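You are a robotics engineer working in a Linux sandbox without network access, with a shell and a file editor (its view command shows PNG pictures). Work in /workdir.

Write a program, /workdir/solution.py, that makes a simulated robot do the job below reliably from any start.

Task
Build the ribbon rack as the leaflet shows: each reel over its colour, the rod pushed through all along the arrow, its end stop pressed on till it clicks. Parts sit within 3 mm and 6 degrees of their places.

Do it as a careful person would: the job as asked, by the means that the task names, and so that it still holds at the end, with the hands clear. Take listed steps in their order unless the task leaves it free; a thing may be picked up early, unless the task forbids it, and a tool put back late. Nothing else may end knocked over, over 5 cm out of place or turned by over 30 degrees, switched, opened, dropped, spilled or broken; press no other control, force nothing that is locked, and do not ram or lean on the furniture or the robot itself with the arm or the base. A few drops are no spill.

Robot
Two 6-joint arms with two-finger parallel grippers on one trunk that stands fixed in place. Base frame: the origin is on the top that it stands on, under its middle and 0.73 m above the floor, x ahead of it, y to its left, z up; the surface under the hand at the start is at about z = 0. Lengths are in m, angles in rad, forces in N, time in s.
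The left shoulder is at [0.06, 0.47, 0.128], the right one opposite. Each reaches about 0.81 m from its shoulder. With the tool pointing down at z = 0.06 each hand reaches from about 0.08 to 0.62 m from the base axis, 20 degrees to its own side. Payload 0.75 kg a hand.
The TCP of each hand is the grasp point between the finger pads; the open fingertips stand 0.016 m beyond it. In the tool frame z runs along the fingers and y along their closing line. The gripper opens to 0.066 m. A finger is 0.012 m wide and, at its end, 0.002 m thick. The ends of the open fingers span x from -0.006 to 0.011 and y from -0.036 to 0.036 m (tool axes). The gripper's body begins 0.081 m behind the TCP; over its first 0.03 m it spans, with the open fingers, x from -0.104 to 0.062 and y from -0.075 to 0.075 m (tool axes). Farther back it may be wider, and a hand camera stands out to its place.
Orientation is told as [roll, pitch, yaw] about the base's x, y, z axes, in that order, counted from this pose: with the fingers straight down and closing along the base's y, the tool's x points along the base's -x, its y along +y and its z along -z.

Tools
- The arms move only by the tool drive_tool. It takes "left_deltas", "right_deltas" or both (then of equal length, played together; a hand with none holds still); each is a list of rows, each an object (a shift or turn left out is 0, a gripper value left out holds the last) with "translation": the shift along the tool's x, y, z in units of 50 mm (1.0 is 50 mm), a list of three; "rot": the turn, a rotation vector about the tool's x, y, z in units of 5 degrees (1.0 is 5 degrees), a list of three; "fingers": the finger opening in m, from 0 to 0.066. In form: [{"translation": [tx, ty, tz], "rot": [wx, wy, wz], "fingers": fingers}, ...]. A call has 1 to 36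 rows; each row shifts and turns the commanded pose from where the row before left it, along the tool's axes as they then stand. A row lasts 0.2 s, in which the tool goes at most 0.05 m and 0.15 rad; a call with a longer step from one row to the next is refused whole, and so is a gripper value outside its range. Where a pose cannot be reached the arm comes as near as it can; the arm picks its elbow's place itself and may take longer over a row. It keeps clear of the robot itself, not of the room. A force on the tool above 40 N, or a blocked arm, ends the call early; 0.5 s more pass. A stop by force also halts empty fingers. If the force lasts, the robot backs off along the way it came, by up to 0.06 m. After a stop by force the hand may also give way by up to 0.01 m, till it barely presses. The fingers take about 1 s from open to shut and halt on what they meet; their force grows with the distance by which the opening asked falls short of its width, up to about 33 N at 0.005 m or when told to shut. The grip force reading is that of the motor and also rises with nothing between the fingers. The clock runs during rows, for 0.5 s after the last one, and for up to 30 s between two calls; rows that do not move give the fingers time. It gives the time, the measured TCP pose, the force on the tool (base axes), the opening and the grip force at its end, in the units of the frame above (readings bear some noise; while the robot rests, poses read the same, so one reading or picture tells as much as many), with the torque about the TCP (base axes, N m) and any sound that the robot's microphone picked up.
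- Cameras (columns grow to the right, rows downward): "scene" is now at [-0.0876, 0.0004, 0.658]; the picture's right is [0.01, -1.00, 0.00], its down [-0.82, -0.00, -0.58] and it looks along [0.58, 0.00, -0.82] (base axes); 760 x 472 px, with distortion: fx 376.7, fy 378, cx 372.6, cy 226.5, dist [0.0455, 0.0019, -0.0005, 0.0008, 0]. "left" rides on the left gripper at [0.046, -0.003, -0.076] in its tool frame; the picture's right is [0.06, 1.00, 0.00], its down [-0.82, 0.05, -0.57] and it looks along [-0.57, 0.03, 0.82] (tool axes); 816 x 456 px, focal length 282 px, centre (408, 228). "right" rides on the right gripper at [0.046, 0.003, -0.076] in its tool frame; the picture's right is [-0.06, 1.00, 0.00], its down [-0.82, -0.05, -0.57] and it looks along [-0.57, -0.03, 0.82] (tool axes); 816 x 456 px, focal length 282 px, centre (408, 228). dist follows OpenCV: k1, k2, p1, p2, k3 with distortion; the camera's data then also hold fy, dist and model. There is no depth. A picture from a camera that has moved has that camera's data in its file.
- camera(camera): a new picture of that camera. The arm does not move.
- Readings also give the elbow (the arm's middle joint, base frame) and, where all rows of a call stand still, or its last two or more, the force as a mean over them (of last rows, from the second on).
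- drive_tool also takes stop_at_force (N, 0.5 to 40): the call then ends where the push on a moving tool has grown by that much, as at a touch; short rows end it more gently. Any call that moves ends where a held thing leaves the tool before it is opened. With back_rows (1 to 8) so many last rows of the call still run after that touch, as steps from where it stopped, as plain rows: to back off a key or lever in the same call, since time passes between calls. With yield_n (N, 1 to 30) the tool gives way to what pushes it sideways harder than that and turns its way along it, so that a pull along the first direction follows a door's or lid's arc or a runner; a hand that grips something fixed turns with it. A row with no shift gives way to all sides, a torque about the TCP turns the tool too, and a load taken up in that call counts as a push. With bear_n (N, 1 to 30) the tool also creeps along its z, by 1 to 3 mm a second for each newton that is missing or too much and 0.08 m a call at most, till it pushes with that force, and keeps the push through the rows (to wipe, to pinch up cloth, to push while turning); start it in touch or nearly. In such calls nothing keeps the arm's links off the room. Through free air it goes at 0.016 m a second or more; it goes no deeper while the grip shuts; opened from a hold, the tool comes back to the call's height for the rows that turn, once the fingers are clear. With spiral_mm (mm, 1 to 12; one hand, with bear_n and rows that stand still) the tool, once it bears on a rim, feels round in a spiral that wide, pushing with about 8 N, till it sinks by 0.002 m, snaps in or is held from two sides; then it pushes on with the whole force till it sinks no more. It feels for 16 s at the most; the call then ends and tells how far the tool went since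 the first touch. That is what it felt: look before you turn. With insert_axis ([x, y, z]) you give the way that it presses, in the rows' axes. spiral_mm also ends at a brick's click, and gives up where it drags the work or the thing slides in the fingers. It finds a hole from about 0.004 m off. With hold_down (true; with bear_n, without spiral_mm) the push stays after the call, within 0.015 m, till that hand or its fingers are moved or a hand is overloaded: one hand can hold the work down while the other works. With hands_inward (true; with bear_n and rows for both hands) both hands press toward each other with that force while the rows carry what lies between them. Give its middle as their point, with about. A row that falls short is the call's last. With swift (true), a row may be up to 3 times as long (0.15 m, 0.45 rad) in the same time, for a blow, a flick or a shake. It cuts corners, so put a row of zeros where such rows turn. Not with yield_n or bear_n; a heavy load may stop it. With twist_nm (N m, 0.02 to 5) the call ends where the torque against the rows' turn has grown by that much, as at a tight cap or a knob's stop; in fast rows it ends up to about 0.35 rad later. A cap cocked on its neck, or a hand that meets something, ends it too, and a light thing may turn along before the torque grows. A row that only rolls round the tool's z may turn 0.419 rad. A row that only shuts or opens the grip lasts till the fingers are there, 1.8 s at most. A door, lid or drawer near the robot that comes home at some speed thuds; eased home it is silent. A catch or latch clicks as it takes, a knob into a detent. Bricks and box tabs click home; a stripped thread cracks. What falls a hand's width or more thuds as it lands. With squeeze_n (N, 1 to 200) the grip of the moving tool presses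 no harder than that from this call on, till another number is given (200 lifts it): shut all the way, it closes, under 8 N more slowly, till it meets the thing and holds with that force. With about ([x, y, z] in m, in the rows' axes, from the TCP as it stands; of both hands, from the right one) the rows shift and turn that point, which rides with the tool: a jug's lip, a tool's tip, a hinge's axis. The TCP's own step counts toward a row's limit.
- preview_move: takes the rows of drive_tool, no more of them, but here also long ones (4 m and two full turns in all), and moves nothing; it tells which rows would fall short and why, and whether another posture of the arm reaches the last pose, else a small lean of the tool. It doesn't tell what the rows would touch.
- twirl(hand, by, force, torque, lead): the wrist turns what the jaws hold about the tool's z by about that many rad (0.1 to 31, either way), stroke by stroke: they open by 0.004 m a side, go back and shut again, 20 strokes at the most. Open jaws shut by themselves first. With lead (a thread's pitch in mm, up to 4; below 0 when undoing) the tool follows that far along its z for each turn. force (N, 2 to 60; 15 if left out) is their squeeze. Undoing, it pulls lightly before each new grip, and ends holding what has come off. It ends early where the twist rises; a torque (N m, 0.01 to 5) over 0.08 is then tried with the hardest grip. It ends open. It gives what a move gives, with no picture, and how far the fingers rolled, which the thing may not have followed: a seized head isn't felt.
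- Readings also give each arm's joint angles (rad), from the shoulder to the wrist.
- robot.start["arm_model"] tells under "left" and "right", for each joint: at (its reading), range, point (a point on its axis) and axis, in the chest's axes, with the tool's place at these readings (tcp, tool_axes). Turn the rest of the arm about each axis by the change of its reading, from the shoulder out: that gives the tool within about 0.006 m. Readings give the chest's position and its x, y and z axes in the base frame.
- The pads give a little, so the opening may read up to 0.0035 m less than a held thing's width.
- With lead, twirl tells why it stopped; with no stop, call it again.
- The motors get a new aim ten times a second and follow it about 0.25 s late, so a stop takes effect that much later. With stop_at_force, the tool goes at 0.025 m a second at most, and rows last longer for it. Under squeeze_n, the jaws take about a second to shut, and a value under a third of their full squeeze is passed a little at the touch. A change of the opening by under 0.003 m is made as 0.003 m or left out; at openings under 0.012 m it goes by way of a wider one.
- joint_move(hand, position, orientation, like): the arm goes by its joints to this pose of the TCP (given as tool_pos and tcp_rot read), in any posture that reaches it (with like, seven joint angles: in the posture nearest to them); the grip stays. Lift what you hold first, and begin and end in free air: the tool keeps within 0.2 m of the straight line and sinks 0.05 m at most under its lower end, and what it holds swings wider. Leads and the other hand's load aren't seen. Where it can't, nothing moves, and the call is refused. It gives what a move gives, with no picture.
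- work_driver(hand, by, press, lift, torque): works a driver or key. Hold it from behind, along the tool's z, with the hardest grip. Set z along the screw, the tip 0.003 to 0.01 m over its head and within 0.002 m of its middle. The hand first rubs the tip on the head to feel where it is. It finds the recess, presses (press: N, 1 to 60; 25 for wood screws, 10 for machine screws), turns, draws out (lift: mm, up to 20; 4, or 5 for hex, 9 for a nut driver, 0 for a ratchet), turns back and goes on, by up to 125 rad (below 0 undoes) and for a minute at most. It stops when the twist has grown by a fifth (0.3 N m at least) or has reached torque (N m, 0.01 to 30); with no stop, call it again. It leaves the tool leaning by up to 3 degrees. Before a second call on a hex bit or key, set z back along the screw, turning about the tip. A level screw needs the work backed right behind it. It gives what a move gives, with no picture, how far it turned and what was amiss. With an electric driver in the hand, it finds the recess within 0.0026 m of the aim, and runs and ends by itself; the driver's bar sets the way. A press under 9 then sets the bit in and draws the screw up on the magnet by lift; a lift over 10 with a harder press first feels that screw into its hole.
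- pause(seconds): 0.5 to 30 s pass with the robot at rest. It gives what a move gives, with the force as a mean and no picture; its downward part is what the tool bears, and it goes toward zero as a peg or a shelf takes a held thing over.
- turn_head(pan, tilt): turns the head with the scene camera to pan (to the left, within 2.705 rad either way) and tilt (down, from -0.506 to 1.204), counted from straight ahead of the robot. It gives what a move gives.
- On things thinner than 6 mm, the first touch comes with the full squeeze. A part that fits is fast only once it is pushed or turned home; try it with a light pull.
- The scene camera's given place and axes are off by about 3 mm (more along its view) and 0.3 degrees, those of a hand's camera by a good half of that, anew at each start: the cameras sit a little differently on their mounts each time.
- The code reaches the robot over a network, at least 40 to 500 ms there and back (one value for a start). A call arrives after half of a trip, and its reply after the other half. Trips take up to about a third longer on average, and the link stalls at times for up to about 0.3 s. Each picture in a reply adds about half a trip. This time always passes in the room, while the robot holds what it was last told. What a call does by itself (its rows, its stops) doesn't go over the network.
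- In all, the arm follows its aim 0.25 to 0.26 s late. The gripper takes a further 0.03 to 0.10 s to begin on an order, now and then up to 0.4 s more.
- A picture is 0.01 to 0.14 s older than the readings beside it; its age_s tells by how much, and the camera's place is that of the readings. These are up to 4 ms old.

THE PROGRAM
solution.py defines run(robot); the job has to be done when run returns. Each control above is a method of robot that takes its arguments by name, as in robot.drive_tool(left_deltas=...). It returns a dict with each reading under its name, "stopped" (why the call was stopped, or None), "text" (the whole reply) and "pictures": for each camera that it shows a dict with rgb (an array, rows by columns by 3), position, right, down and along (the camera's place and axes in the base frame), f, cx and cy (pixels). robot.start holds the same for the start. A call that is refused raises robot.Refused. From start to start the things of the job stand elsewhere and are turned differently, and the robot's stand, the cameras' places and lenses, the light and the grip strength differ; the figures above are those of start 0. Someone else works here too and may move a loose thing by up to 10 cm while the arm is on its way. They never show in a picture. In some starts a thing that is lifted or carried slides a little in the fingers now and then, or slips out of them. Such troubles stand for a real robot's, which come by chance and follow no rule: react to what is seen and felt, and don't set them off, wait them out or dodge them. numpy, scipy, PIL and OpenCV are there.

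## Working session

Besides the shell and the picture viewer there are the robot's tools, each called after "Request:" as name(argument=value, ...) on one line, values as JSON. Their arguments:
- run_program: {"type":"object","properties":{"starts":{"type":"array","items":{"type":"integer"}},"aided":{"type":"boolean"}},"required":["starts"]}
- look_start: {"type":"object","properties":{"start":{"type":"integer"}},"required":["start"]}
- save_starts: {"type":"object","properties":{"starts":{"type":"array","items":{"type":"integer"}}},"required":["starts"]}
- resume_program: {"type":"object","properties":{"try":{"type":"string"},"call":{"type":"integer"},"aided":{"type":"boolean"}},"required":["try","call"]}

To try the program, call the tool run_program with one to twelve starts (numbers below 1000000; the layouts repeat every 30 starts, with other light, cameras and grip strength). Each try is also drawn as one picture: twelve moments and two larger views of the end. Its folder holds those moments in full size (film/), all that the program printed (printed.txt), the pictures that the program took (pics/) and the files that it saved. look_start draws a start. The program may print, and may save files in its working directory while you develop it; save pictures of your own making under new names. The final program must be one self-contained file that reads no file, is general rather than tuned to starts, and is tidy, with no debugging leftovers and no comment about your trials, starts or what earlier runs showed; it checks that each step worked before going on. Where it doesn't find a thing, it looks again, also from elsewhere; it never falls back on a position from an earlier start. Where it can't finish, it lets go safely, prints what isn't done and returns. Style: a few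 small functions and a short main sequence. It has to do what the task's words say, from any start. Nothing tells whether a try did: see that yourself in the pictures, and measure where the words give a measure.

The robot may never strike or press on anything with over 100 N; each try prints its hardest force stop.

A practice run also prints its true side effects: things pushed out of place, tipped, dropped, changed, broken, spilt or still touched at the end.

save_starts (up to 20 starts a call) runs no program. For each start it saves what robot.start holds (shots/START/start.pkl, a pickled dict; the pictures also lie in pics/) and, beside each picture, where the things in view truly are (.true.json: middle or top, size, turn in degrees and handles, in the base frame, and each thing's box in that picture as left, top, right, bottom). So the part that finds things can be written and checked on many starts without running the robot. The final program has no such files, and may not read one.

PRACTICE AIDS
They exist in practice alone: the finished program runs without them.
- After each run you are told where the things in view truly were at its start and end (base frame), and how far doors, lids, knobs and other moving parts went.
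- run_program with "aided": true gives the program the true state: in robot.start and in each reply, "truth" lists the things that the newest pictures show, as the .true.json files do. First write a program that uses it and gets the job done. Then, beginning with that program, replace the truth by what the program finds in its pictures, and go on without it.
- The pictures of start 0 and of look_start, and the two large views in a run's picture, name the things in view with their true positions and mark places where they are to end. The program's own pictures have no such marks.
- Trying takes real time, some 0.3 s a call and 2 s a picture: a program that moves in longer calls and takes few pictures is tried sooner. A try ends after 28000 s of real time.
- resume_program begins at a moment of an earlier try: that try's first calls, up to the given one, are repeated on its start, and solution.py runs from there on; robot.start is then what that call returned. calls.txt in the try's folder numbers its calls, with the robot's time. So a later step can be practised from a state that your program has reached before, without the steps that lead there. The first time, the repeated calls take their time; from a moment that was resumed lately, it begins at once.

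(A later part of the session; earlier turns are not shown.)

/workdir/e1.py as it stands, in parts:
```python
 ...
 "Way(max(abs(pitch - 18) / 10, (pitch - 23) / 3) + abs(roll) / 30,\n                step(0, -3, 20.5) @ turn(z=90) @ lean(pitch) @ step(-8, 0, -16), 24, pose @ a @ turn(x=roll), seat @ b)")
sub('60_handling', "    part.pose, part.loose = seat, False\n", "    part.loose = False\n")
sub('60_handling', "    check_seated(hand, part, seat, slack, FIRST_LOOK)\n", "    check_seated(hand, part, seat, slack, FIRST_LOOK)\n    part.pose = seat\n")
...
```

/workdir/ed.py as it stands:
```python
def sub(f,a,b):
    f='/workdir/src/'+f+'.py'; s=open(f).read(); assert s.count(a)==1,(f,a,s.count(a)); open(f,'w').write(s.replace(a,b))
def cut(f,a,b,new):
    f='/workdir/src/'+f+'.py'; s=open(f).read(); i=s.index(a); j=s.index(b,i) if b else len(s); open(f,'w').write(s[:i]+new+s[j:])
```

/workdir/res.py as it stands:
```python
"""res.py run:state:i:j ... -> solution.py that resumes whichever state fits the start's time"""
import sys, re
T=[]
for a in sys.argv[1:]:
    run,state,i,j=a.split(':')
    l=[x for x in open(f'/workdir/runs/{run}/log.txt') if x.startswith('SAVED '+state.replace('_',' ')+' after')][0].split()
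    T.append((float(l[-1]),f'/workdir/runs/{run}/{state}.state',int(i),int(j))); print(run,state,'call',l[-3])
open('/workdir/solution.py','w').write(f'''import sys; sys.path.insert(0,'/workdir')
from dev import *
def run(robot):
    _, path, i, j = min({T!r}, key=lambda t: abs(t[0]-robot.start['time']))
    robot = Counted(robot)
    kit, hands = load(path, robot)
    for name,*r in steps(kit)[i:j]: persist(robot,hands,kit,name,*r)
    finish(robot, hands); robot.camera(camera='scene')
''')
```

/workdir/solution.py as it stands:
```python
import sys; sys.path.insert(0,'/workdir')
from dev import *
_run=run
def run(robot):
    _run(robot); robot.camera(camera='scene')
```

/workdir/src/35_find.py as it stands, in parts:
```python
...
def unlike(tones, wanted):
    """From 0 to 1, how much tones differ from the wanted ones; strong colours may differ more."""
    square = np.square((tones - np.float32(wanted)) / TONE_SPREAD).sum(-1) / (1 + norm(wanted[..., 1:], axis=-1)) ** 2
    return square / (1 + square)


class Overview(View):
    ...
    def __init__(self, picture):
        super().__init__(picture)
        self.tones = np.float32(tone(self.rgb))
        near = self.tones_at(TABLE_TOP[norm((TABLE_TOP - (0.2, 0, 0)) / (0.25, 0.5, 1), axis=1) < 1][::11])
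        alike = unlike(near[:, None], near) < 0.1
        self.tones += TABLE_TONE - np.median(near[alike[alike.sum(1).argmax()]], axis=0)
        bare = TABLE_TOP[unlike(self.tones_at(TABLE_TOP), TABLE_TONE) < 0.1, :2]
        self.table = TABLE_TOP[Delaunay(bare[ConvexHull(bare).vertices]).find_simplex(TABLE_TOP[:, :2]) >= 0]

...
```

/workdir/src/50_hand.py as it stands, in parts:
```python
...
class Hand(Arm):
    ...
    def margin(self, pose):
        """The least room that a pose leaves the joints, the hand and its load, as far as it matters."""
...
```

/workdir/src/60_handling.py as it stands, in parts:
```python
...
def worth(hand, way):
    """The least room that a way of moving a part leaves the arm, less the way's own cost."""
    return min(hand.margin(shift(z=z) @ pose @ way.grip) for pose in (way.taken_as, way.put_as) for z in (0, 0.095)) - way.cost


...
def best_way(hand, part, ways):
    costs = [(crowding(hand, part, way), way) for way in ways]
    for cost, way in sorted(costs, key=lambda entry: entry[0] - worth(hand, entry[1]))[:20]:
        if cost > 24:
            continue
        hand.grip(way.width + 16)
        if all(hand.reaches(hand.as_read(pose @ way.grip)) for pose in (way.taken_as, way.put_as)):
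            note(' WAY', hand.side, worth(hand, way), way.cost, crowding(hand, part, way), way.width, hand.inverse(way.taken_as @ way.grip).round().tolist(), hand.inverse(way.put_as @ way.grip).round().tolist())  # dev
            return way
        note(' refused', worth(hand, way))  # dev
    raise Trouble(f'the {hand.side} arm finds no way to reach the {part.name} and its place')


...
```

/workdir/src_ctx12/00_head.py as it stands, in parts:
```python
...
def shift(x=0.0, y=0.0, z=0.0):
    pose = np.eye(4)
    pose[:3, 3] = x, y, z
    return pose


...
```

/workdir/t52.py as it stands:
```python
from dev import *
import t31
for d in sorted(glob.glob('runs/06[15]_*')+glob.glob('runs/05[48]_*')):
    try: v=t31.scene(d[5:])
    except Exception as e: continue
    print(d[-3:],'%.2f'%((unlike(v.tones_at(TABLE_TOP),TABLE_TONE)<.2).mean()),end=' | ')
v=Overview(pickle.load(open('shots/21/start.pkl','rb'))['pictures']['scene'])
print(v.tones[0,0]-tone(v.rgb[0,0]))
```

```bash
cd /workdir; python3 - <<'E'
from ed import *
sub('35_find','alike = unlike(near[:, None], near) < 0.1','alike = unlike(near[:, None], near) < 0.2')
sub('60_handling','''    """The least room that a way of moving a part leaves the arm, less the way's own cost."""
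    return min(hand.margin(shift(z=z) @ pose @ way.grip) for pose in (way.taken_as, way.put_as) for z in (0, 0.095)) - way.cost
''','''    """The least room that a way of moving a part leaves the arm, less the way's own cost; the last bit of room counts most."""
    room = min(hand.margin(shift(z=z) @ pose @ way.grip) for pose in (way.taken_as, way.put_as) for z in (0, 0.095))
    return room - 1.5 * max(6 - room, 0) - way.cost
''')
sub('60_handling','entry[1]))[:20]:','entry[1]))[:50]:')
E
python3 t52.py; echo; python3 res.py 065_start59:threading_the_rod:11:13 065_start49:divider_6:5:6
```

```text
t64 0.54 | t66 0.47 | t72 0.55 | t74 0.48 | t64 0.54 | t66 0.47 | t67 0.60 | t68 0.58 | 100 0.50 | 101 0.59 | 103 0.56 | 106 0.53 | 107 0.59 | t99 0.59 | t48 0.59 | t49 0.55 | t50 0.59 | t51 0.43 | t52 0.60 | t53 0.48 | t54 0.45 | t55 0.58 | t56 0.56 | t57 0.53 | t58 0.56 | t59 0.53 | [-0.021 -0.013  0.012]

065_start59 threading_the_rod call 549
065_start49 divider_6 call 254
```

Request:
resume_program(try="065_start59", call=549, aided=true)

```text
start 59: the program ran to its end; ended at 1323 s after 129 calls; force stops 0; side effects: none; picture: runs/066_start59/film.png
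truly, at the start (base frame, m): rack base middle [0.359, -0.062, 0.021], turned -88.0 degrees; divider middle [0.099, 0.328, 0.037], turned -73.0 degrees; divider middle [0.111, 0.286, 0.037], turned -73.0 degrees; divider middle [0.124, 0.244, 0.037], turned -73.0 degrees; divider middle [0.137, 0.202, 0.037], turned -73.0 degrees; divider middle [0.15, 0.16, 0.037], turned -73.0 degrees; divider middle [0.163, 0.118, 0.037], turned -73.0 degrees; red ribbon reel middle [0.367, 0.247, 0.034], turned -20.0 degrees; yellow ribbon reel middle [0.424, 0.402, 0.034], turned -20.0 degrees; green ribbon reel middle [0.348, 0.195, 0.034], turned -20.0 degrees; blue ribbon reel middle [0.386, 0.298, 0.034], turned -20.0 degrees; purple ribbon reel middle [0.405, 0.35, 0.034], turned -20.0 degrees; reel rod middle [0.182, -0.381, 0.025], turned 0.0 degrees; guide bar middle [0.415, -0.377, 0.005], turned 95.0 degrees; brass inch scale middle [0.219, -0.04, 0.019], turned -82.0 degrees; black end stop middle [0.233, -0.38, 0.016], turned 180.0 degrees
truly, at the end (base frame, m): rack base middle [0.36, -0.061, 0.021], turned -88.0 degrees; divider middle [0.374, 0.039, 0.041], turned 92.0 degrees; divider middle [0.376, -0.001, 0.041], turned 92.0 degrees; divider middle [0.377, -0.041, 0.041], turned 92.0 degrees; divider middle [0.379, -0.08, 0.041], turned 92.0 degrees; divider middle [0.38, -0.12, 0.041], turned 92.0 degrees; divider middle [0.382, -0.159, 0.041], turned -88.0 degrees; red ribbon reel middle [0.375, 0.02, 0.053], turned -179.0 degrees; yellow ribbon reel middle [0.376, -0.019, 0.053], turned -178.0 degrees; green ribbon reel middle [0.378, -0.059, 0.053], turned -179.0 degrees; blue ribbon reel middle [0.38, -0.099, 0.053], turned -178.0 degrees; purple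 ribbon reel middle [0.382, -0.138, 0.053], turned -178.0 degrees; reel rod middle [0.378, -0.061, 0.056], turned -178.0 degrees; guide bar middle [0.415, -0.377, 0.005], turned 95.0 degrees; brass inch scale middle [0.219, -0.04, 0.019], turned -82.0 degrees; black end stop middle [0.232, -0.38, 0.016], turned 180.0 degrees
```

Request:
resume_program(try="065_start49", call=254, aided=true)

```text
start 49: the program ran to its end; ended at 628 s after 58 calls; force stops 0; side effects: none; picture: runs/067_start49/film.png
truly, at the start (base frame, m): rack base middle [0.394, -0.017, 0.021], turned -97.0 degrees; divider middle [0.131, 0.359, 0.037], turned -63.0 degrees; divider middle [0.151, 0.32, 0.037], turned -63.0 degrees; divider middle [0.171, 0.281, 0.037], turned -63.0 degrees; divider middle [0.191, 0.242, 0.037], turned -63.0 degrees; divider middle [0.211, 0.203, 0.037], turned -63.0 degrees; divider middle [0.232, 0.164, 0.037], turned -63.0 degrees; red ribbon reel middle [0.382, 0.307, 0.034], turned -9.0 degrees; yellow ribbon reel middle [0.409, 0.47, 0.034], turned -9.0 degrees; green ribbon reel middle [0.373, 0.253, 0.034], turned -9.0 degrees; blue ribbon reel middle [0.391, 0.361, 0.034], turned -9.0 degrees; purple ribbon reel middle [0.4, 0.416, 0.034], turned -9.0 degrees; reel rod middle [0.177, -0.313, 0.025], turned 16.0 degrees; guide bar middle [0.38, -0.305, 0.005], turned -62.0 degrees; brass inch scale middle [0.247, -0.038, 0.019], turned -69.0 degrees; black end stop middle [0.226, -0.298, 0.016], turned -164.0 degrees
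truly, at the end (base frame, m): rack base middle [0.394, -0.017, 0.021], turned -97.0 degrees; divider middle [0.425, 0.08, 0.041], turned 83.0 degrees; divider middle [0.419, 0.041, 0.041], turned 83.0 degrees; divider middle [0.415, 0.001, 0.041], turned 83.0 degrees; divider middle [0.409, -0.039, 0.041], turned 83.0 degrees; divider middle [0.404, -0.079, 0.041], turned 83.0 degrees; divider middle [0.399, -0.118, 0.041], turned 83.0 degrees; red ribbon reel middle [0.382, 0.307, 0.034], turned -9.0 degrees; yellow ribbon reel middle [0.409, 0.47, 0.034], turned -9.0 degrees; green ribbon reel middle [0.373, 0.253, 0.034], turned -9.0 degrees; blue ribbon reel middle [0.391, 0.361, 0.034], turned -9.0 degrees; purple ribbon reel middle [0.4, 0.416, 0.034], turned -9.0 degrees; reel rod middle [0.177, -0.313, 0.025], turned 16.0 degrees; guide bar middle [0.38, -0.305, 0.005], turned -62.0 degrees; brass inch scale middle [0.247, -0.038, 0.019], turned -69.0 degrees; black end stop middle [0.226, -0.298, 0.016], turned -164.0 degrees
```

```bash
cd /workdir && ls && wc -l src/* && cat full.py && cat build.py && ls runs 2>/dev/null | tail -5
```

```text
__pycache__
build.py
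bundle.py
dev.py
dry.py
dry_a.txt
dry_b.txt
e.py
e1.py
ed.py
full.py
log.txt
mont.py
pics
res.py
runs
shots
sights.pkl
solution.py
src
src_ctx10
src_ctx11
src_ctx12
src_ctx5
src_ctx7
src_ctx8
src_ctx9
src_old
src_v3
start0
t1.py
t10.py
t11.py
t12.py
t13.py
t14.py
t15.py
t16.py
t17.py
t18.py
t2.py
t20.py
t21.py
t22.py
t23.py
t24.py
t25.py
t26.py
t27.py
t28.py
t3.py
t30.py
t31.py
t32.py
t33.py
t34.py
t35.py
t36.py
t37.py
t38.py
t4.py
t40.py
t41.py
t42.py
t43.py
t44.py
t45.py
t46.py
t5.py
t50.py
t51.py
t52.py
t53.py
t6.py
t7.py
t8.py
t9.py
tq.py
tr.py
v
xlib.py
zoom.py
   63 src/00_head.py
   86 src/10_shapes.py
   74 src/20_models.py
  215 src/30_vision.py
  100 src/35_find.py
   62 src/36_kit.py
  153 src/40_arm.py
  196 src/50_hand.py
  227 src/60_handling.py
   77 src/70_steps.py
  272 src/75_rod.py
   59 src/78_bar.py
  109 src/90_main.py
 1693 total
import sys; sys.path.insert(0,'/workdir')
from dev import *
_run=run
def run(robot):
    _run(robot); robot.camera(camera='scene')
import glob, sys
text = ''.join(open(f).read() for f in sorted(glob.glob('/workdir/src/*.py')))
if 'dev' in sys.argv:
    open('/workdir/solution.py', 'w').write("import sys; sys.path.insert(0,'/workdir')\nfrom dev import *\n")
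else:
    open('/workdir/solution.py', 'w').write(''.join(l for l in text.splitlines(True) if not l.rstrip().endswith('# dev')))
065_start57
065_start58
065_start59
066_start59
067_start49
```

```bash
cd /workdir && cp -r src src_ctx13 && cat src/00_head.py src/10_shapes.py src/20_models.py src/30_vision.py
```

```text
"""Builds the ribbon rack: dividers, reels, rod, end stop, guide bar and scale.

Every thing has a small model of convex solids whose outline is fitted to the pictures.
The hands are steered by what their own cameras see of the held part and of its place.
Lengths are in metres, angles in degrees, and poses are 4 x 4 matrices.
"""
from collections import namedtuple

import cv2
import numpy as np
from scipy.optimize import linear_sum_assignment
from scipy.spatial import ConvexHull, Delaunay
from scipy.spatial.transform import Rotation

MM = 0.001


# ---------------------------------------------------------------- poses

def shift(x=0.0, y=0.0, z=0.0):
    pose = np.eye(4)
    pose[:3, 3] = x, y, z
    return pose


def turn(x=0.0, y=0.0, z=0.0):
    pose = np.eye(4)
    pose[:3, :3] = cv2.Rodrigues(np.radians([x, y, z]))[0]
    return pose


def from_twist(twist):
    return shift(*twist[:3]) @ turn(*twist[3:])


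def to_twist(pose):
    return np.r_[pose[:3, 3], Rotation.from_matrix(pose[:3, :3]).as_rotvec(degrees=True)]


def in_metres(twist):
    """A twist given in mm and degrees."""
    return np.multiply(twist, (MM, MM, MM, 1, 1, 1))


def step(x=0.0, y=0.0, z=0.0):
    """A shift given in mm."""
    return shift(x * MM, y * MM, z * MM)


def between(a, b):
    """Shift and turn from pose a to pose b, in the axes of a."""
    return to_twist(inv(a) @ b)


def apply(pose, points):
    return np.asarray(points) @ pose[:3, :3].T + pose[:3, 3]


def heading(pose):
    return np.degrees(np.arctan2(pose[1, 0], pose[0, 0]))


inv, norm = np.linalg.inv, np.linalg.norm


# ---------------------------------------------------------------- shapes

class Shape:
    """Convex solids, each given in mm as (first end polygon, second end polygon, colour)."""

    def __init__(self, solids):
        normals, offsets, ends, faces, owners, starts = [], [], [], [], [], []
        for index, (a, b, _) in enumerate(solids):
            a, b = np.array(a) * MM, np.array(b) * MM
            a2, b2, first, count = np.roll(a, -1, 0), np.roll(b, -1, 0), len(normals), len(a)
            normal = np.vstack([np.cross(b2 - a, b - a2), np.cross(a, a2).sum(0), np.cross(b, b2).sum(0)])
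            normal /= norm(normal, axis=1, keepdims=True)
            on_face = np.vstack([a, a[0], b[0]])
            normal *= np.sign(((on_face - (a + b).mean(0) / 2) * normal).sum(1))[:, None]
            starts.append(first)
            normals += list(normal)
            offsets += list((normal * on_face).sum(1))
            for i in range(count):
                ends += [(a[i], b[i]), (a[i], a2[i]), (b[i], b2[i])]
                faces += [(first + i, first + other) for other in ((i - 1) % count, count, count + 1)]
                owners += [index] * 3
        self.normals, self.offsets, self.starts = np.float32(normals), np.float32(offsets), starts
        self.ends, self.faces, self.owners = np.array(ends), np.array(faces), np.array(owners)
        self.colours = np.array([solid[2] for solid in solids], float)
        self.corners = self.ends[:, 0]
        self.radius = norm(self.ends, axis=2).max()

    def silhouette(self, eye):
        facing = self.normals @ eye > self.offsets
        rim = facing[self.faces[:, 0]] != facing[self.faces[:, 1]]
        return self.ends[rim], self.owners[rim]

    def cast(self, eye, rays):
        """Depth of the first solid on each ray, its index and the index of its face."""
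        depth, (solid, face) = np.full(len(rays), np.inf), np.zeros((2, len(rays)), int)
        near = norm(np.cross(rays, eye), axis=1) < self.radius * norm(rays, axis=1)
        slope = np.float32(rays[near]) @ self.normals.T + np.float32(1e-12)
        cut = np.float32(self.offsets - self.normals @ eye) / slope
        enter = np.maximum.reduceat(np.where(slope < 0, cut, -np.inf), self.starts, axis=1)
        leave = np.minimum.reduceat(np.where(slope > 0, cut, np.inf), self.starts, axis=1)
        enter[(enter >= leave) | (enter < 0)] = np.inf
        depth[near], solid[near] = enter.min(1), enter.argmin(1)
        face[near] = abs(cut - depth[near, None]).argmin(1)
        return depth, solid, face


def prism(axis, low, high, polygon, colour, upper=None):
    ends = (polygon, low), (polygon if upper is None else upper, high)
    return (*(np.insert(np.array(p, float), axis, at, axis=1) for p, at in ends), colour)


def box(x, y, z, colour):
    return prism(2, *z, [(x[0], y[0]), (x[1], y[0]), (x[1], y[1]), (x[0], y[1])], colour)


def disc(axis, low, high, radius, colour, at=(0, 0), upper=None, sides=20):
    angles = np.arange(sides) * 2 * np.pi / sides
    ring = np.c_[np.cos(angles), np.sin(angles)] * (1 + 3.3 / sides ** 2)
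    return prism(axis, low, high, ring * radius + at, colour, ring * (upper or radius) + at)


def spots(half, radius, colour, at=(0, 0), sides=20):
    """Round marks on the two faces of a part that is twice so thick along x."""
    return [disc(0, *around(side * half, 0.02), radius, colour, at, sides=sides) for side in (-1, 1)]


def around(middle, half):
    return middle - half, middle + half


class Body:
    """A shape at a pose, and the body that it rests on: itself where that is the table, none where it is in a hand.

    The pose of a loose body is known only roughly, so it is no landmark. A missing one has to be searched for.
    """
    loose = missing = False

    def __init__(self, name, shape, pose, on=None):
        self.name, self.shape, self.pose, self.on = name, shape, pose, on or self

    def distance(self, points):
        """About how far the nearest of these points is from the body."""
        beyond = apply(inv(self.pose), points) @ self.shape.normals.T - self.shape.offsets
        return np.maximum.reduceat(beyond, self.shape.starts, axis=1).min()


# ---------------------------------------------------------------- the things, in mm and RGB

TABLE, WALNUT, HOLLOW, BEECH = (123, 142, 121), (122, 86, 70), (36, 24, 18), (205, 165, 120)
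WHITE, BRASS, STEEL, GREY, BLACK = (205, 198, 192), (205, 160, 60), (205, 207, 212), (130, 130, 138), (48, 48, 50)
RIBBONS = {'purple reel': (140, 85, 160), 'blue reel': (70, 100, 170), 'green reel': (75, 140, 88),
           'yellow reel': (230, 185, 60), 'red reel': (190, 58, 62)}
UNKNOWN = (np.nan,) * 3

DECK, ROW, PITCH, GROOVE, PEGS = 22, 18, 40, -48, ((-115, -28), (115, -28))
AXLE, FRONT = DECK + 34.7, -31
SLOTS = [PITCH * (i - 2.5) for i in range(6)]
CRADLES = {colour: PITCH * (2 - i) for i, colour in enumerate(RIBBONS)}


def base_shape():
    """x runs along the base to the arrow's end, y from the scale's groove to the reels."""
    face = DECK - 1, DECK + 0.02
    solids = [box((-139.5, 139.5), (-57.8, 57.8), (DECK - 16, DECK), WALNUT), box((-102.2, 102.2), around(GROOVE, 1.85), face, HOLLOW),
              box((125.6, 138), around(ROW, 4.9), face, WHITE),
              prism(2, *face, [(125.6, ROW - 12), (125.6, ROW + 12), (110.2, ROW)], WHITE)]
    solids += [box(around(x, 6.2), around(ROW, 23.3), face, HOLLOW) for x in SLOTS]
    solids += [box(around(x, 11.9), around(ROW + side, 2.9), (DECK, DECK + 5.7), RIBBONS[colour])
               for colour, x in CRADLES.items() for side in (-19, 19)]
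    for at in PEGS:
        solids += [disc(2, DECK, DECK + 4, 6.4, BRASS, at, sides=12), disc(2, DECK, DECK + 17, 2.75, BRASS, at, sides=8),
                   disc(2, DECK + 17, DECK + 20.3, 2.75, BRASS, at, upper=1.5, sides=8)]
    return Shape(solids)


def divider_shape():
    corner = [(9 + 14 * np.cos(a), 47 + 14 * np.sin(a)) for a in np.linspace(0, np.pi / 2, 5)]
    return Shape([prism(0, -6, 6, [(-23, 0), (23, 0)] + corner + [(-y, z) for y, z in corner[::-1]], BEECH),
                  *spots(6, 5.7, (90, 68, 52), (0, 47), sides=12)])


def reel_shape(colour):
    return Shape([disc(0, -12, -10.4, 29, WHITE, sides=32), disc(0, 10.4, 12, 29, WHITE, sides=32),
                  disc(0, -11, 11, 26.8, colour, sides=32), *spots(12, 22, colour), *spots(12.02, 13, WHITE)])


def finger_shapes(colour, *sections):
    """Two tapering fingers; each section is given as (least x, greatest x, inner y, outer y, z)."""
    def piece(side, tip, root):
        ends = [[(x0, y0 * side), (x1, y0 * side), (x1, y1 * side), (x0, y1 * side)] for x0, x1, y0, y1, _ in (tip, root)]
        return prism(2, tip[4], root[4], ends[0], colour, ends[1])
    return {side: Shape([piece(side, *pair) for pair in zip(sections, sections[1:])]) for side in (-1, 1)}


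BASE, DIVIDER = base_shape(), divider_shape()
REELS, ANY_REEL = {name: reel_shape(colour) for name, colour in RIBBONS.items()}, reel_shape(UNKNOWN)
ROD = Shape([disc(0, -125.5, -103.5, 10.8, BLACK), disc(0, -103.5, 118, 4.9, STEEL, sides=16),
             disc(0, 118, 125.5, 4.9, STEEL, upper=1.8, sides=16)])
ROD_TIP = Shape([disc(0, -125.5, 70, 4.9, UNKNOWN, sides=16), disc(0, 70, 118, 4.9, STEEL, sides=16),
                 disc(0, 118, 125.5, 4.9, STEEL, upper=1.8, sides=16)])
STOP = Shape([disc(0, -11, 9, 10.8, BLACK), disc(0, 9, 11, 10.8, BLACK, upper=8.5), disc(0, -11.02, -10.9, 5.2, (5, 5, 5))])
BAR = Shape([box((-125, 125), (-7, 7), (0, 10), BEECH)] + [disc(2, 9.9, 10.02, 3.5, HOLLOW, (x, 0), sides=12) for x, _ in PEGS])
SCALE = Shape([box((-101.6, 101.6), (-1.45, 1.45), (0, 30), (210, 175, 80))])
DIVIDER_TRAY = Shape([box((-130, 130), (-32.2, 32.2), (0, 12.5), GREY)])
REEL_TRAY = Shape([box((-135, 135), (-30, 30), (0, 4.5), GREY)])
ROD_TRAY = Shape([box((-125, 126), (-66, 18), (0, 4.5), (150, 148, 155))]
                 + [box(around(x, 5), around(y, 2.5), (4.5, 29.5), GREY) for x in (-75, 75) for y in (-8.5, 8.5)])
SCALE_TRAY = Shape([box((-60, 60), (-16, 16), (0, 12), GREY)])
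LEAFLET = Shape([prism(0, -210, 210, [(0, 0), (4, 0), (141, 269), (137, 269)], (225, 215, 200))])
FINGERTIPS = finger_shapes(BLACK, (-1.85, 8, 0, 1.85, 15.7), (-7.9, 17, 0, 11, -20.3))
FINGER_MASKS = finger_shapes(UNKNOWN, (-3, 9.2, -0.6, 2.8, 17), (-9.5, 18.5, 1.6, 12.5, -20))
FINGER_ROOTS = finger_shapes(UNKNOWN, (-10, 19, 1.6, 13, -18), (-14, 27, 3.8, 19, -44), (-14, 32, 3.8, 24, -45), (-14, 32, 5, 24, -64))
FINGER_POINTS = np.array([(np.interp(-z, (-15.7, 20, 45), xs), y * np.interp(-z, (-15.7, 20, 45), (1.85, 11, 19)), z)
                          for z in np.arange(15.7, -60, -5) for xs in ((-1.85, -8, -14), (3, 4, 6), (8, 17, 27)) for y in (0, 1)])


def finger_bodies(tool, opening, kinds=(FINGER_MASKS, FINGER_ROOTS)):
    return [Body('finger', shapes[side], tool @ shift(y=side * opening / 2)) for shapes in kinds for side in (-1, 1)]


# ---------------------------------------------------------------- fitting outlines to pictures

SHADE = 0.45


def tone(rgb):
    """Log brightness and log chroma: their steps do not depend on exposure or colour cast."""
    r, g, b = np.moveaxis(np.log(rgb + 10.0), -1, 0)
    return np.stack([(r + g + b) * 0.15, r - g, (r + g) * 0.4 - b * 0.8], -1)


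class View:
    """A picture without lens distortion, and the pose of its camera."""

    def __init__(self, picture):
        rgb, self.f = picture['rgb'], picture['f']
        self.centre = np.array([picture['cx'], picture['cy']]) - 0.5
        if 'dist' in picture:
            lens, plain = (np.array([[self.f, 0, self.centre[0]], [0, fy, self.centre[1]], [0, 0, 1]])
                           for fy in (picture['fy'], self.f))
            rgb = cv2.undistort(rgb, lens, np.array(picture['dist']), None, plain)
        self.rgb = cv2.GaussianBlur(np.float32(rgb), (0, 0), 0.7)
        self.size = np.array(rgb.shape[1::-1])
        self.pose = shift(*picture['position'])
        axes = np.c_[picture['right'], picture['down'], picture['along']]
        self.pose[:3, :3] = Rotation.from_matrix(axes).as_matrix()
        self.slopes = None

    def project(self, points):
        local = apply(inv(self.pose), points)
        return self.centre + self.f * local[..., :2] / np.maximum(local[..., 2:], 0.005), local[..., 2]

    def rays(self, pixels):
        return np.c_[(pixels - self.centre) / self.f, np.ones(len(pixels))] @ self.pose[:3, :3].T

    def on_level(self, pixels, height):
        rays, eye = self.rays(pixels), self.pose[:3, 3]
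        return eye + rays * ((height - eye[2]) / np.minimum(rays[:, 2:], -1e-3))

    def sample(self, pixels):
        return cv2.remap(self.rgb, np.float32(pixels), None, cv2.INTER_LINEAR, borderMode=cv2.BORDER_REPLICATE)

    def cast(self, bodies, pixels):
        """Depth, body index, solid index, colour and how much darker it may look, as the models give them at these pixels."""
        rays, count = self.rays(pixels), len(pixels)
        depth, body, solid = np.full(count, np.inf), np.full(count, -1), np.zeros(count, int)
        colour, shade = np.tile(np.array(TABLE, float), (count, 1)), np.zeros(count)
        for index, b in enumerate(bodies):
            d, s, face = b.shape.cast(apply(inv(b.pose), self.pose[:3, 3]), rays @ b.pose[:3, :3])
            hit = d < depth
            depth[hit], body[hit], solid[hit], colour[hit] = d[hit], index, s[hit], b.shape.colours[s[hit]]
            shade[hit] = SHADE * (1 - np.maximum(b.shape.normals[face[hit]] @ b.pose[2, :3], 0))
        return depth, body, solid, colour, shade


class Outline:
    """Points on the visible outlines of some bodies, with the step in tone that each should show."""

    def __init__(self, view, bodies, others, spacing):
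        ends, owners = [], []
        for index, b in enumerate(bodies):
            e, s = b.shape.silhouette(apply(inv(b.pose), view.pose[:3, 3]))
            ends.append(apply(b.pose, e))
            owners.append(np.c_[np.full(len(s), index), s])
        ends, owners = np.vstack(ends), np.vstack(owners)
        pixels, depth = view.project(ends)
        depth = np.maximum(depth, 0.02)
        run = pixels[:, 1] - pixels[:, 0]
        length = np.minimum(norm(run, axis=1), 2000) + 1e-6
        total = np.cumsum(length)
        along = np.arange(spacing / 2, total[-1], spacing)
        edge = np.searchsorted(total, along)
        part = 1 - (total[edge] - along) / length[edge]
        part = part * depth[edge, 0] / (part * depth[edge, 0] + (1 - part) * depth[edge, 1])
        points = ends[edge, 0] + part[:, None] * (ends[edge, 1] - ends[edge, 0])
        pixels, depth = view.project(points)
        keep = (depth > 0.02) & (pixels > 3).all(1) & (pixels < view.size - 4).all(1)
        points, pixels, depth, edge = points[keep], pixels[keep], depth[keep], edge[keep]
        run = view.project(points + 1e-3 * (ends[edge, 1] - ends[edge, 0]))[0] - pixels
        normals = np.c_[run[:, 1], -run[:, 0]] / (norm(run, axis=1, keepdims=True) + 1e-12)
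        sides = [view.cast(bodies + others, pixels + side * normals) for side in (-1.0, 1.0)]
        own = [(body == owners[edge, 0]) & (solid == owners[edge, 1]) for _, body, solid, *_ in sides]
        behind = np.where(own[0], sides[1][0], sides[0][0]) > depth - 2 * MM
        steps = tone(sides[1][3]) - tone(sides[0][3])
        keep = (own[0] != own[1]) & behind & (norm(steps, axis=1) > 0.1)
        self.points, self.normals, self.steps = points[keep], normals[keep], steps[keep]
        self.leeway = np.c_[-sides[1][4], sides[0][4]][keep]

    def likeness(self, seen):
        """Size of each step seen (points along the last axis but one), of the step wanted, and how alike they are."""
        wanted = np.broadcast_to(np.float32(self.steps), seen.shape).copy()
        wanted[..., 0] = np.clip(seen[..., 0], *(self.steps[:, :1] + self.leeway).T)
        size, least = (np.sqrt(np.einsum('...i,...i', a, a)) + 1e-6 for a in (seen, wanted))
        return size, np.maximum(least, 0.2), np.maximum(np.einsum('...i,...i', seen, wanted) / size / least, 0)

    def responses(self, view, reach):
        """How well each place along each point's normal looks like its edge."""
        offsets = np.arange(-reach - 2, reach + 3)
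        across = view.project(self.points)[0][:, None] + offsets[:, None] * self.normals[:, None]
        tangents = (self.normals[:, ::-1] * (1.3, -1.3))[:, None]
        rgb = sum(view.sample(across + k * tangents) for k in (-1, 0, 1)) / 3
        tones = tone(rgb)
        size, wanted, likeness = self.likeness((tones[:, 4:] - tones[:, :-4]).swapaxes(0, 1))
        brighter = np.where(self.steps[:, :1, None] > 0, rgb[:, 4:] - rgb[:, :-4], rgb[:, :-4] - rgb[:, 4:]).min(2) > 30
        burnt = brighter & (np.maximum(rgb[:, 4:], rgb[:, :-4]).max(2) > 245)
        strength = np.maximum((np.minimum(size / np.minimum(0.5 * wanted, 0.3), 1) * likeness ** 1.5).T, 0.7 * burnt)
        slope = norm(rgb[:, 3:-1] - rgb[:, 1:-3], axis=2)
        before, here, after = slope[:, :-2], slope[:, 1:-1], slope[:, 2:]
        peak = (here >= before) & (here > after)
        fraction = 0.5 * (before - after) / np.minimum(before - 2 * here + after, -1e-6)
        return offsets[3:-3] + np.clip(fraction, -0.5, 0.5), strength[:, 1:-1] * peak

    def matches(self, view, within=1.3):
        """For each point, from 0 to 1, how clearly its edge lies where the model has it."""
        if not len(self.points):
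            return np.zeros(0)
        offsets, strength = self.responses(view, 4)
        return (strength * (abs(offsets) < within)).max(1)


def pixel_rates(view, points, pivot):
    """Motion of the points' pixels for each unit of a twist about the pivot."""
    rates = []
    for axis, unit in enumerate([1e-5] * 3 + [0.01] * 3):
        motion = pivot @ from_twist(np.eye(6)[axis] * unit) @ inv(pivot)
        rates.append((view.project(apply(motion, points))[0] - view.project(points)[0]) / unit)
    return np.stack(rates, -1)


def move_bodies(bodies, pivot, twist):
    motion = pivot @ from_twist(twist) @ inv(pivot)
    for b in bodies:
        b.pose = motion @ b.pose
    return motion


def refine(view, bodies, others, pivot, slack, reaches, twist=None, spacing=4):
    """Moves the bodies as one onto their edges in the picture; returns the twist about the pivot."""
    twist = np.zeros(6) if twist is None else twist
    prior = 1 / np.square(slack)
    for reach in reaches:
        outline = Outline(view, bodies, others, spacing)
        if len(outline.points) < 8:
            break
        offsets, strength = outline.responses(view, int(2 * reach) + 2)
        rates = np.einsum('ni,nij->nj', outline.normals, pixel_rates(view, outline.points, pivot @ from_twist(twist)))
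        step, rows = np.zeros(6), np.arange(len(rates))
        for width in np.geomspace(reach, max(reach / 3, 0.6), 5):
            miss = offsets - (rates @ step)[:, None]
            weight = strength ** 2 / (1 + (miss / width) ** 2) ** 2
            best = weight.argmax(1)
            weighted = rates.T * weight[rows, best] / (0.5 + width ** 2)
            step = np.linalg.solve(weighted @ rates + np.diag(prior), weighted @ offsets[rows, best] - prior * twist)
        move_bodies(bodies, pivot @ from_twist(twist), step)
        twist = to_twist(from_twist(twist) @ from_twist(step))
    return twist


def coarse_scores(view, outline, pivot, twists):
    """How well the outline lies on the picture's edges after each of many twists."""
    if view.slopes is None:
        tones = np.float32(tone(cv2.GaussianBlur(view.rgb, (0, 0), 1.6)))
        view.slopes = [cv2.Sobel(tones, cv2.CV_32F, dx, 1 - dx, scale=0.55) for dx in (1, 0)]
    local = apply(inv(pivot), outline.points)
    turned = np.einsum('kij,nj->kni', Rotation.from_rotvec(twists[:, 3:], degrees=True).as_matrix(), local)
    pixels = np.float32(view.project(apply(pivot, turned + twists[:, None, :3]))[0])
    slope = sum(cv2.remap(s, pixels, None, cv2.INTER_LINEAR) * np.float32(n)[:, None]
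                for s, n in zip(view.slopes, outline.normals.T))
    size, wanted, likeness = outline.likeness(slope)
    return (np.minimum(size * likeness / np.minimum(0.5 * wanted, 0.3), 1) * likeness ** 2).mean(1)


def agreement(view, bodies, others):
    """Share of the bodies' outline that the picture bears out, and the number of points that it rests on."""
    matches = Outline(view, bodies, others, 3).matches(view)
    return (matches.mean() if len(matches) > 7 else 0.0), len(matches)


def fit(view, bodies, others, pivot, slack, wide=True):
    """Fits the bodies within about twice the slack (three shifts, three turns about the pivot)."""
    slack, poses, seeds = np.array(slack, float), [b.pose for b in bodies], [np.zeros(6)]
    if wide:
        seeds += likely_twists(view, bodies, others, pivot, slack)
    results = []
    for seed in seeds:
        move_bodies(bodies, pivot, seed)
        twist = refine(view, bodies, others, pivot, slack, (5, 3, 1.5), seed)
        share, count = agreement(view, bodies, others)
        results.append((share * (1 - 0.01 * np.sum(np.square(twist / slack))), share, count, twist))
        for b, pose in zip(bodies, poses):
            b.pose = pose
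    _, share, count, twist = max(results, key=lambda result: result[0])
    move_bodies(bodies, pivot, twist)
    return share, count, twist


def likely_twists(view, bodies, others, pivot, slack, wanted=3):
    """Starting points for a fit, from a random search that narrows round its best finds."""
    outline, random = Outline(view, bodies, others, 4), np.random.default_rng(0)
    if len(outline.points) < 8:
        return []
    pick = random.permutation(len(outline.points))[:160]
    vars(outline).update({name: values[pick] for name, values in vars(outline).items()})
    twists = random.normal(size=(3000, 6)) * slack
    for spread in (0.3, 0.15, 0.08, 0):
        scores = coarse_scores(view, outline, pivot, twists) - 0.002 * np.square(twists / slack).sum(1)
        best = twists[np.argsort(-scores)[:40]]
        twists = np.vstack([best, np.repeat(best, 25, 0) + random.normal(size=(1000, 6)) * slack * spread])
    rates, found = pixel_rates(view, outline.points, pivot), []
    for twist in best:
        if all(norm(rates @ (twist - other), axis=1).mean() > 5 for other in found):
            found.append(twist)
    return found[:wanted]
```

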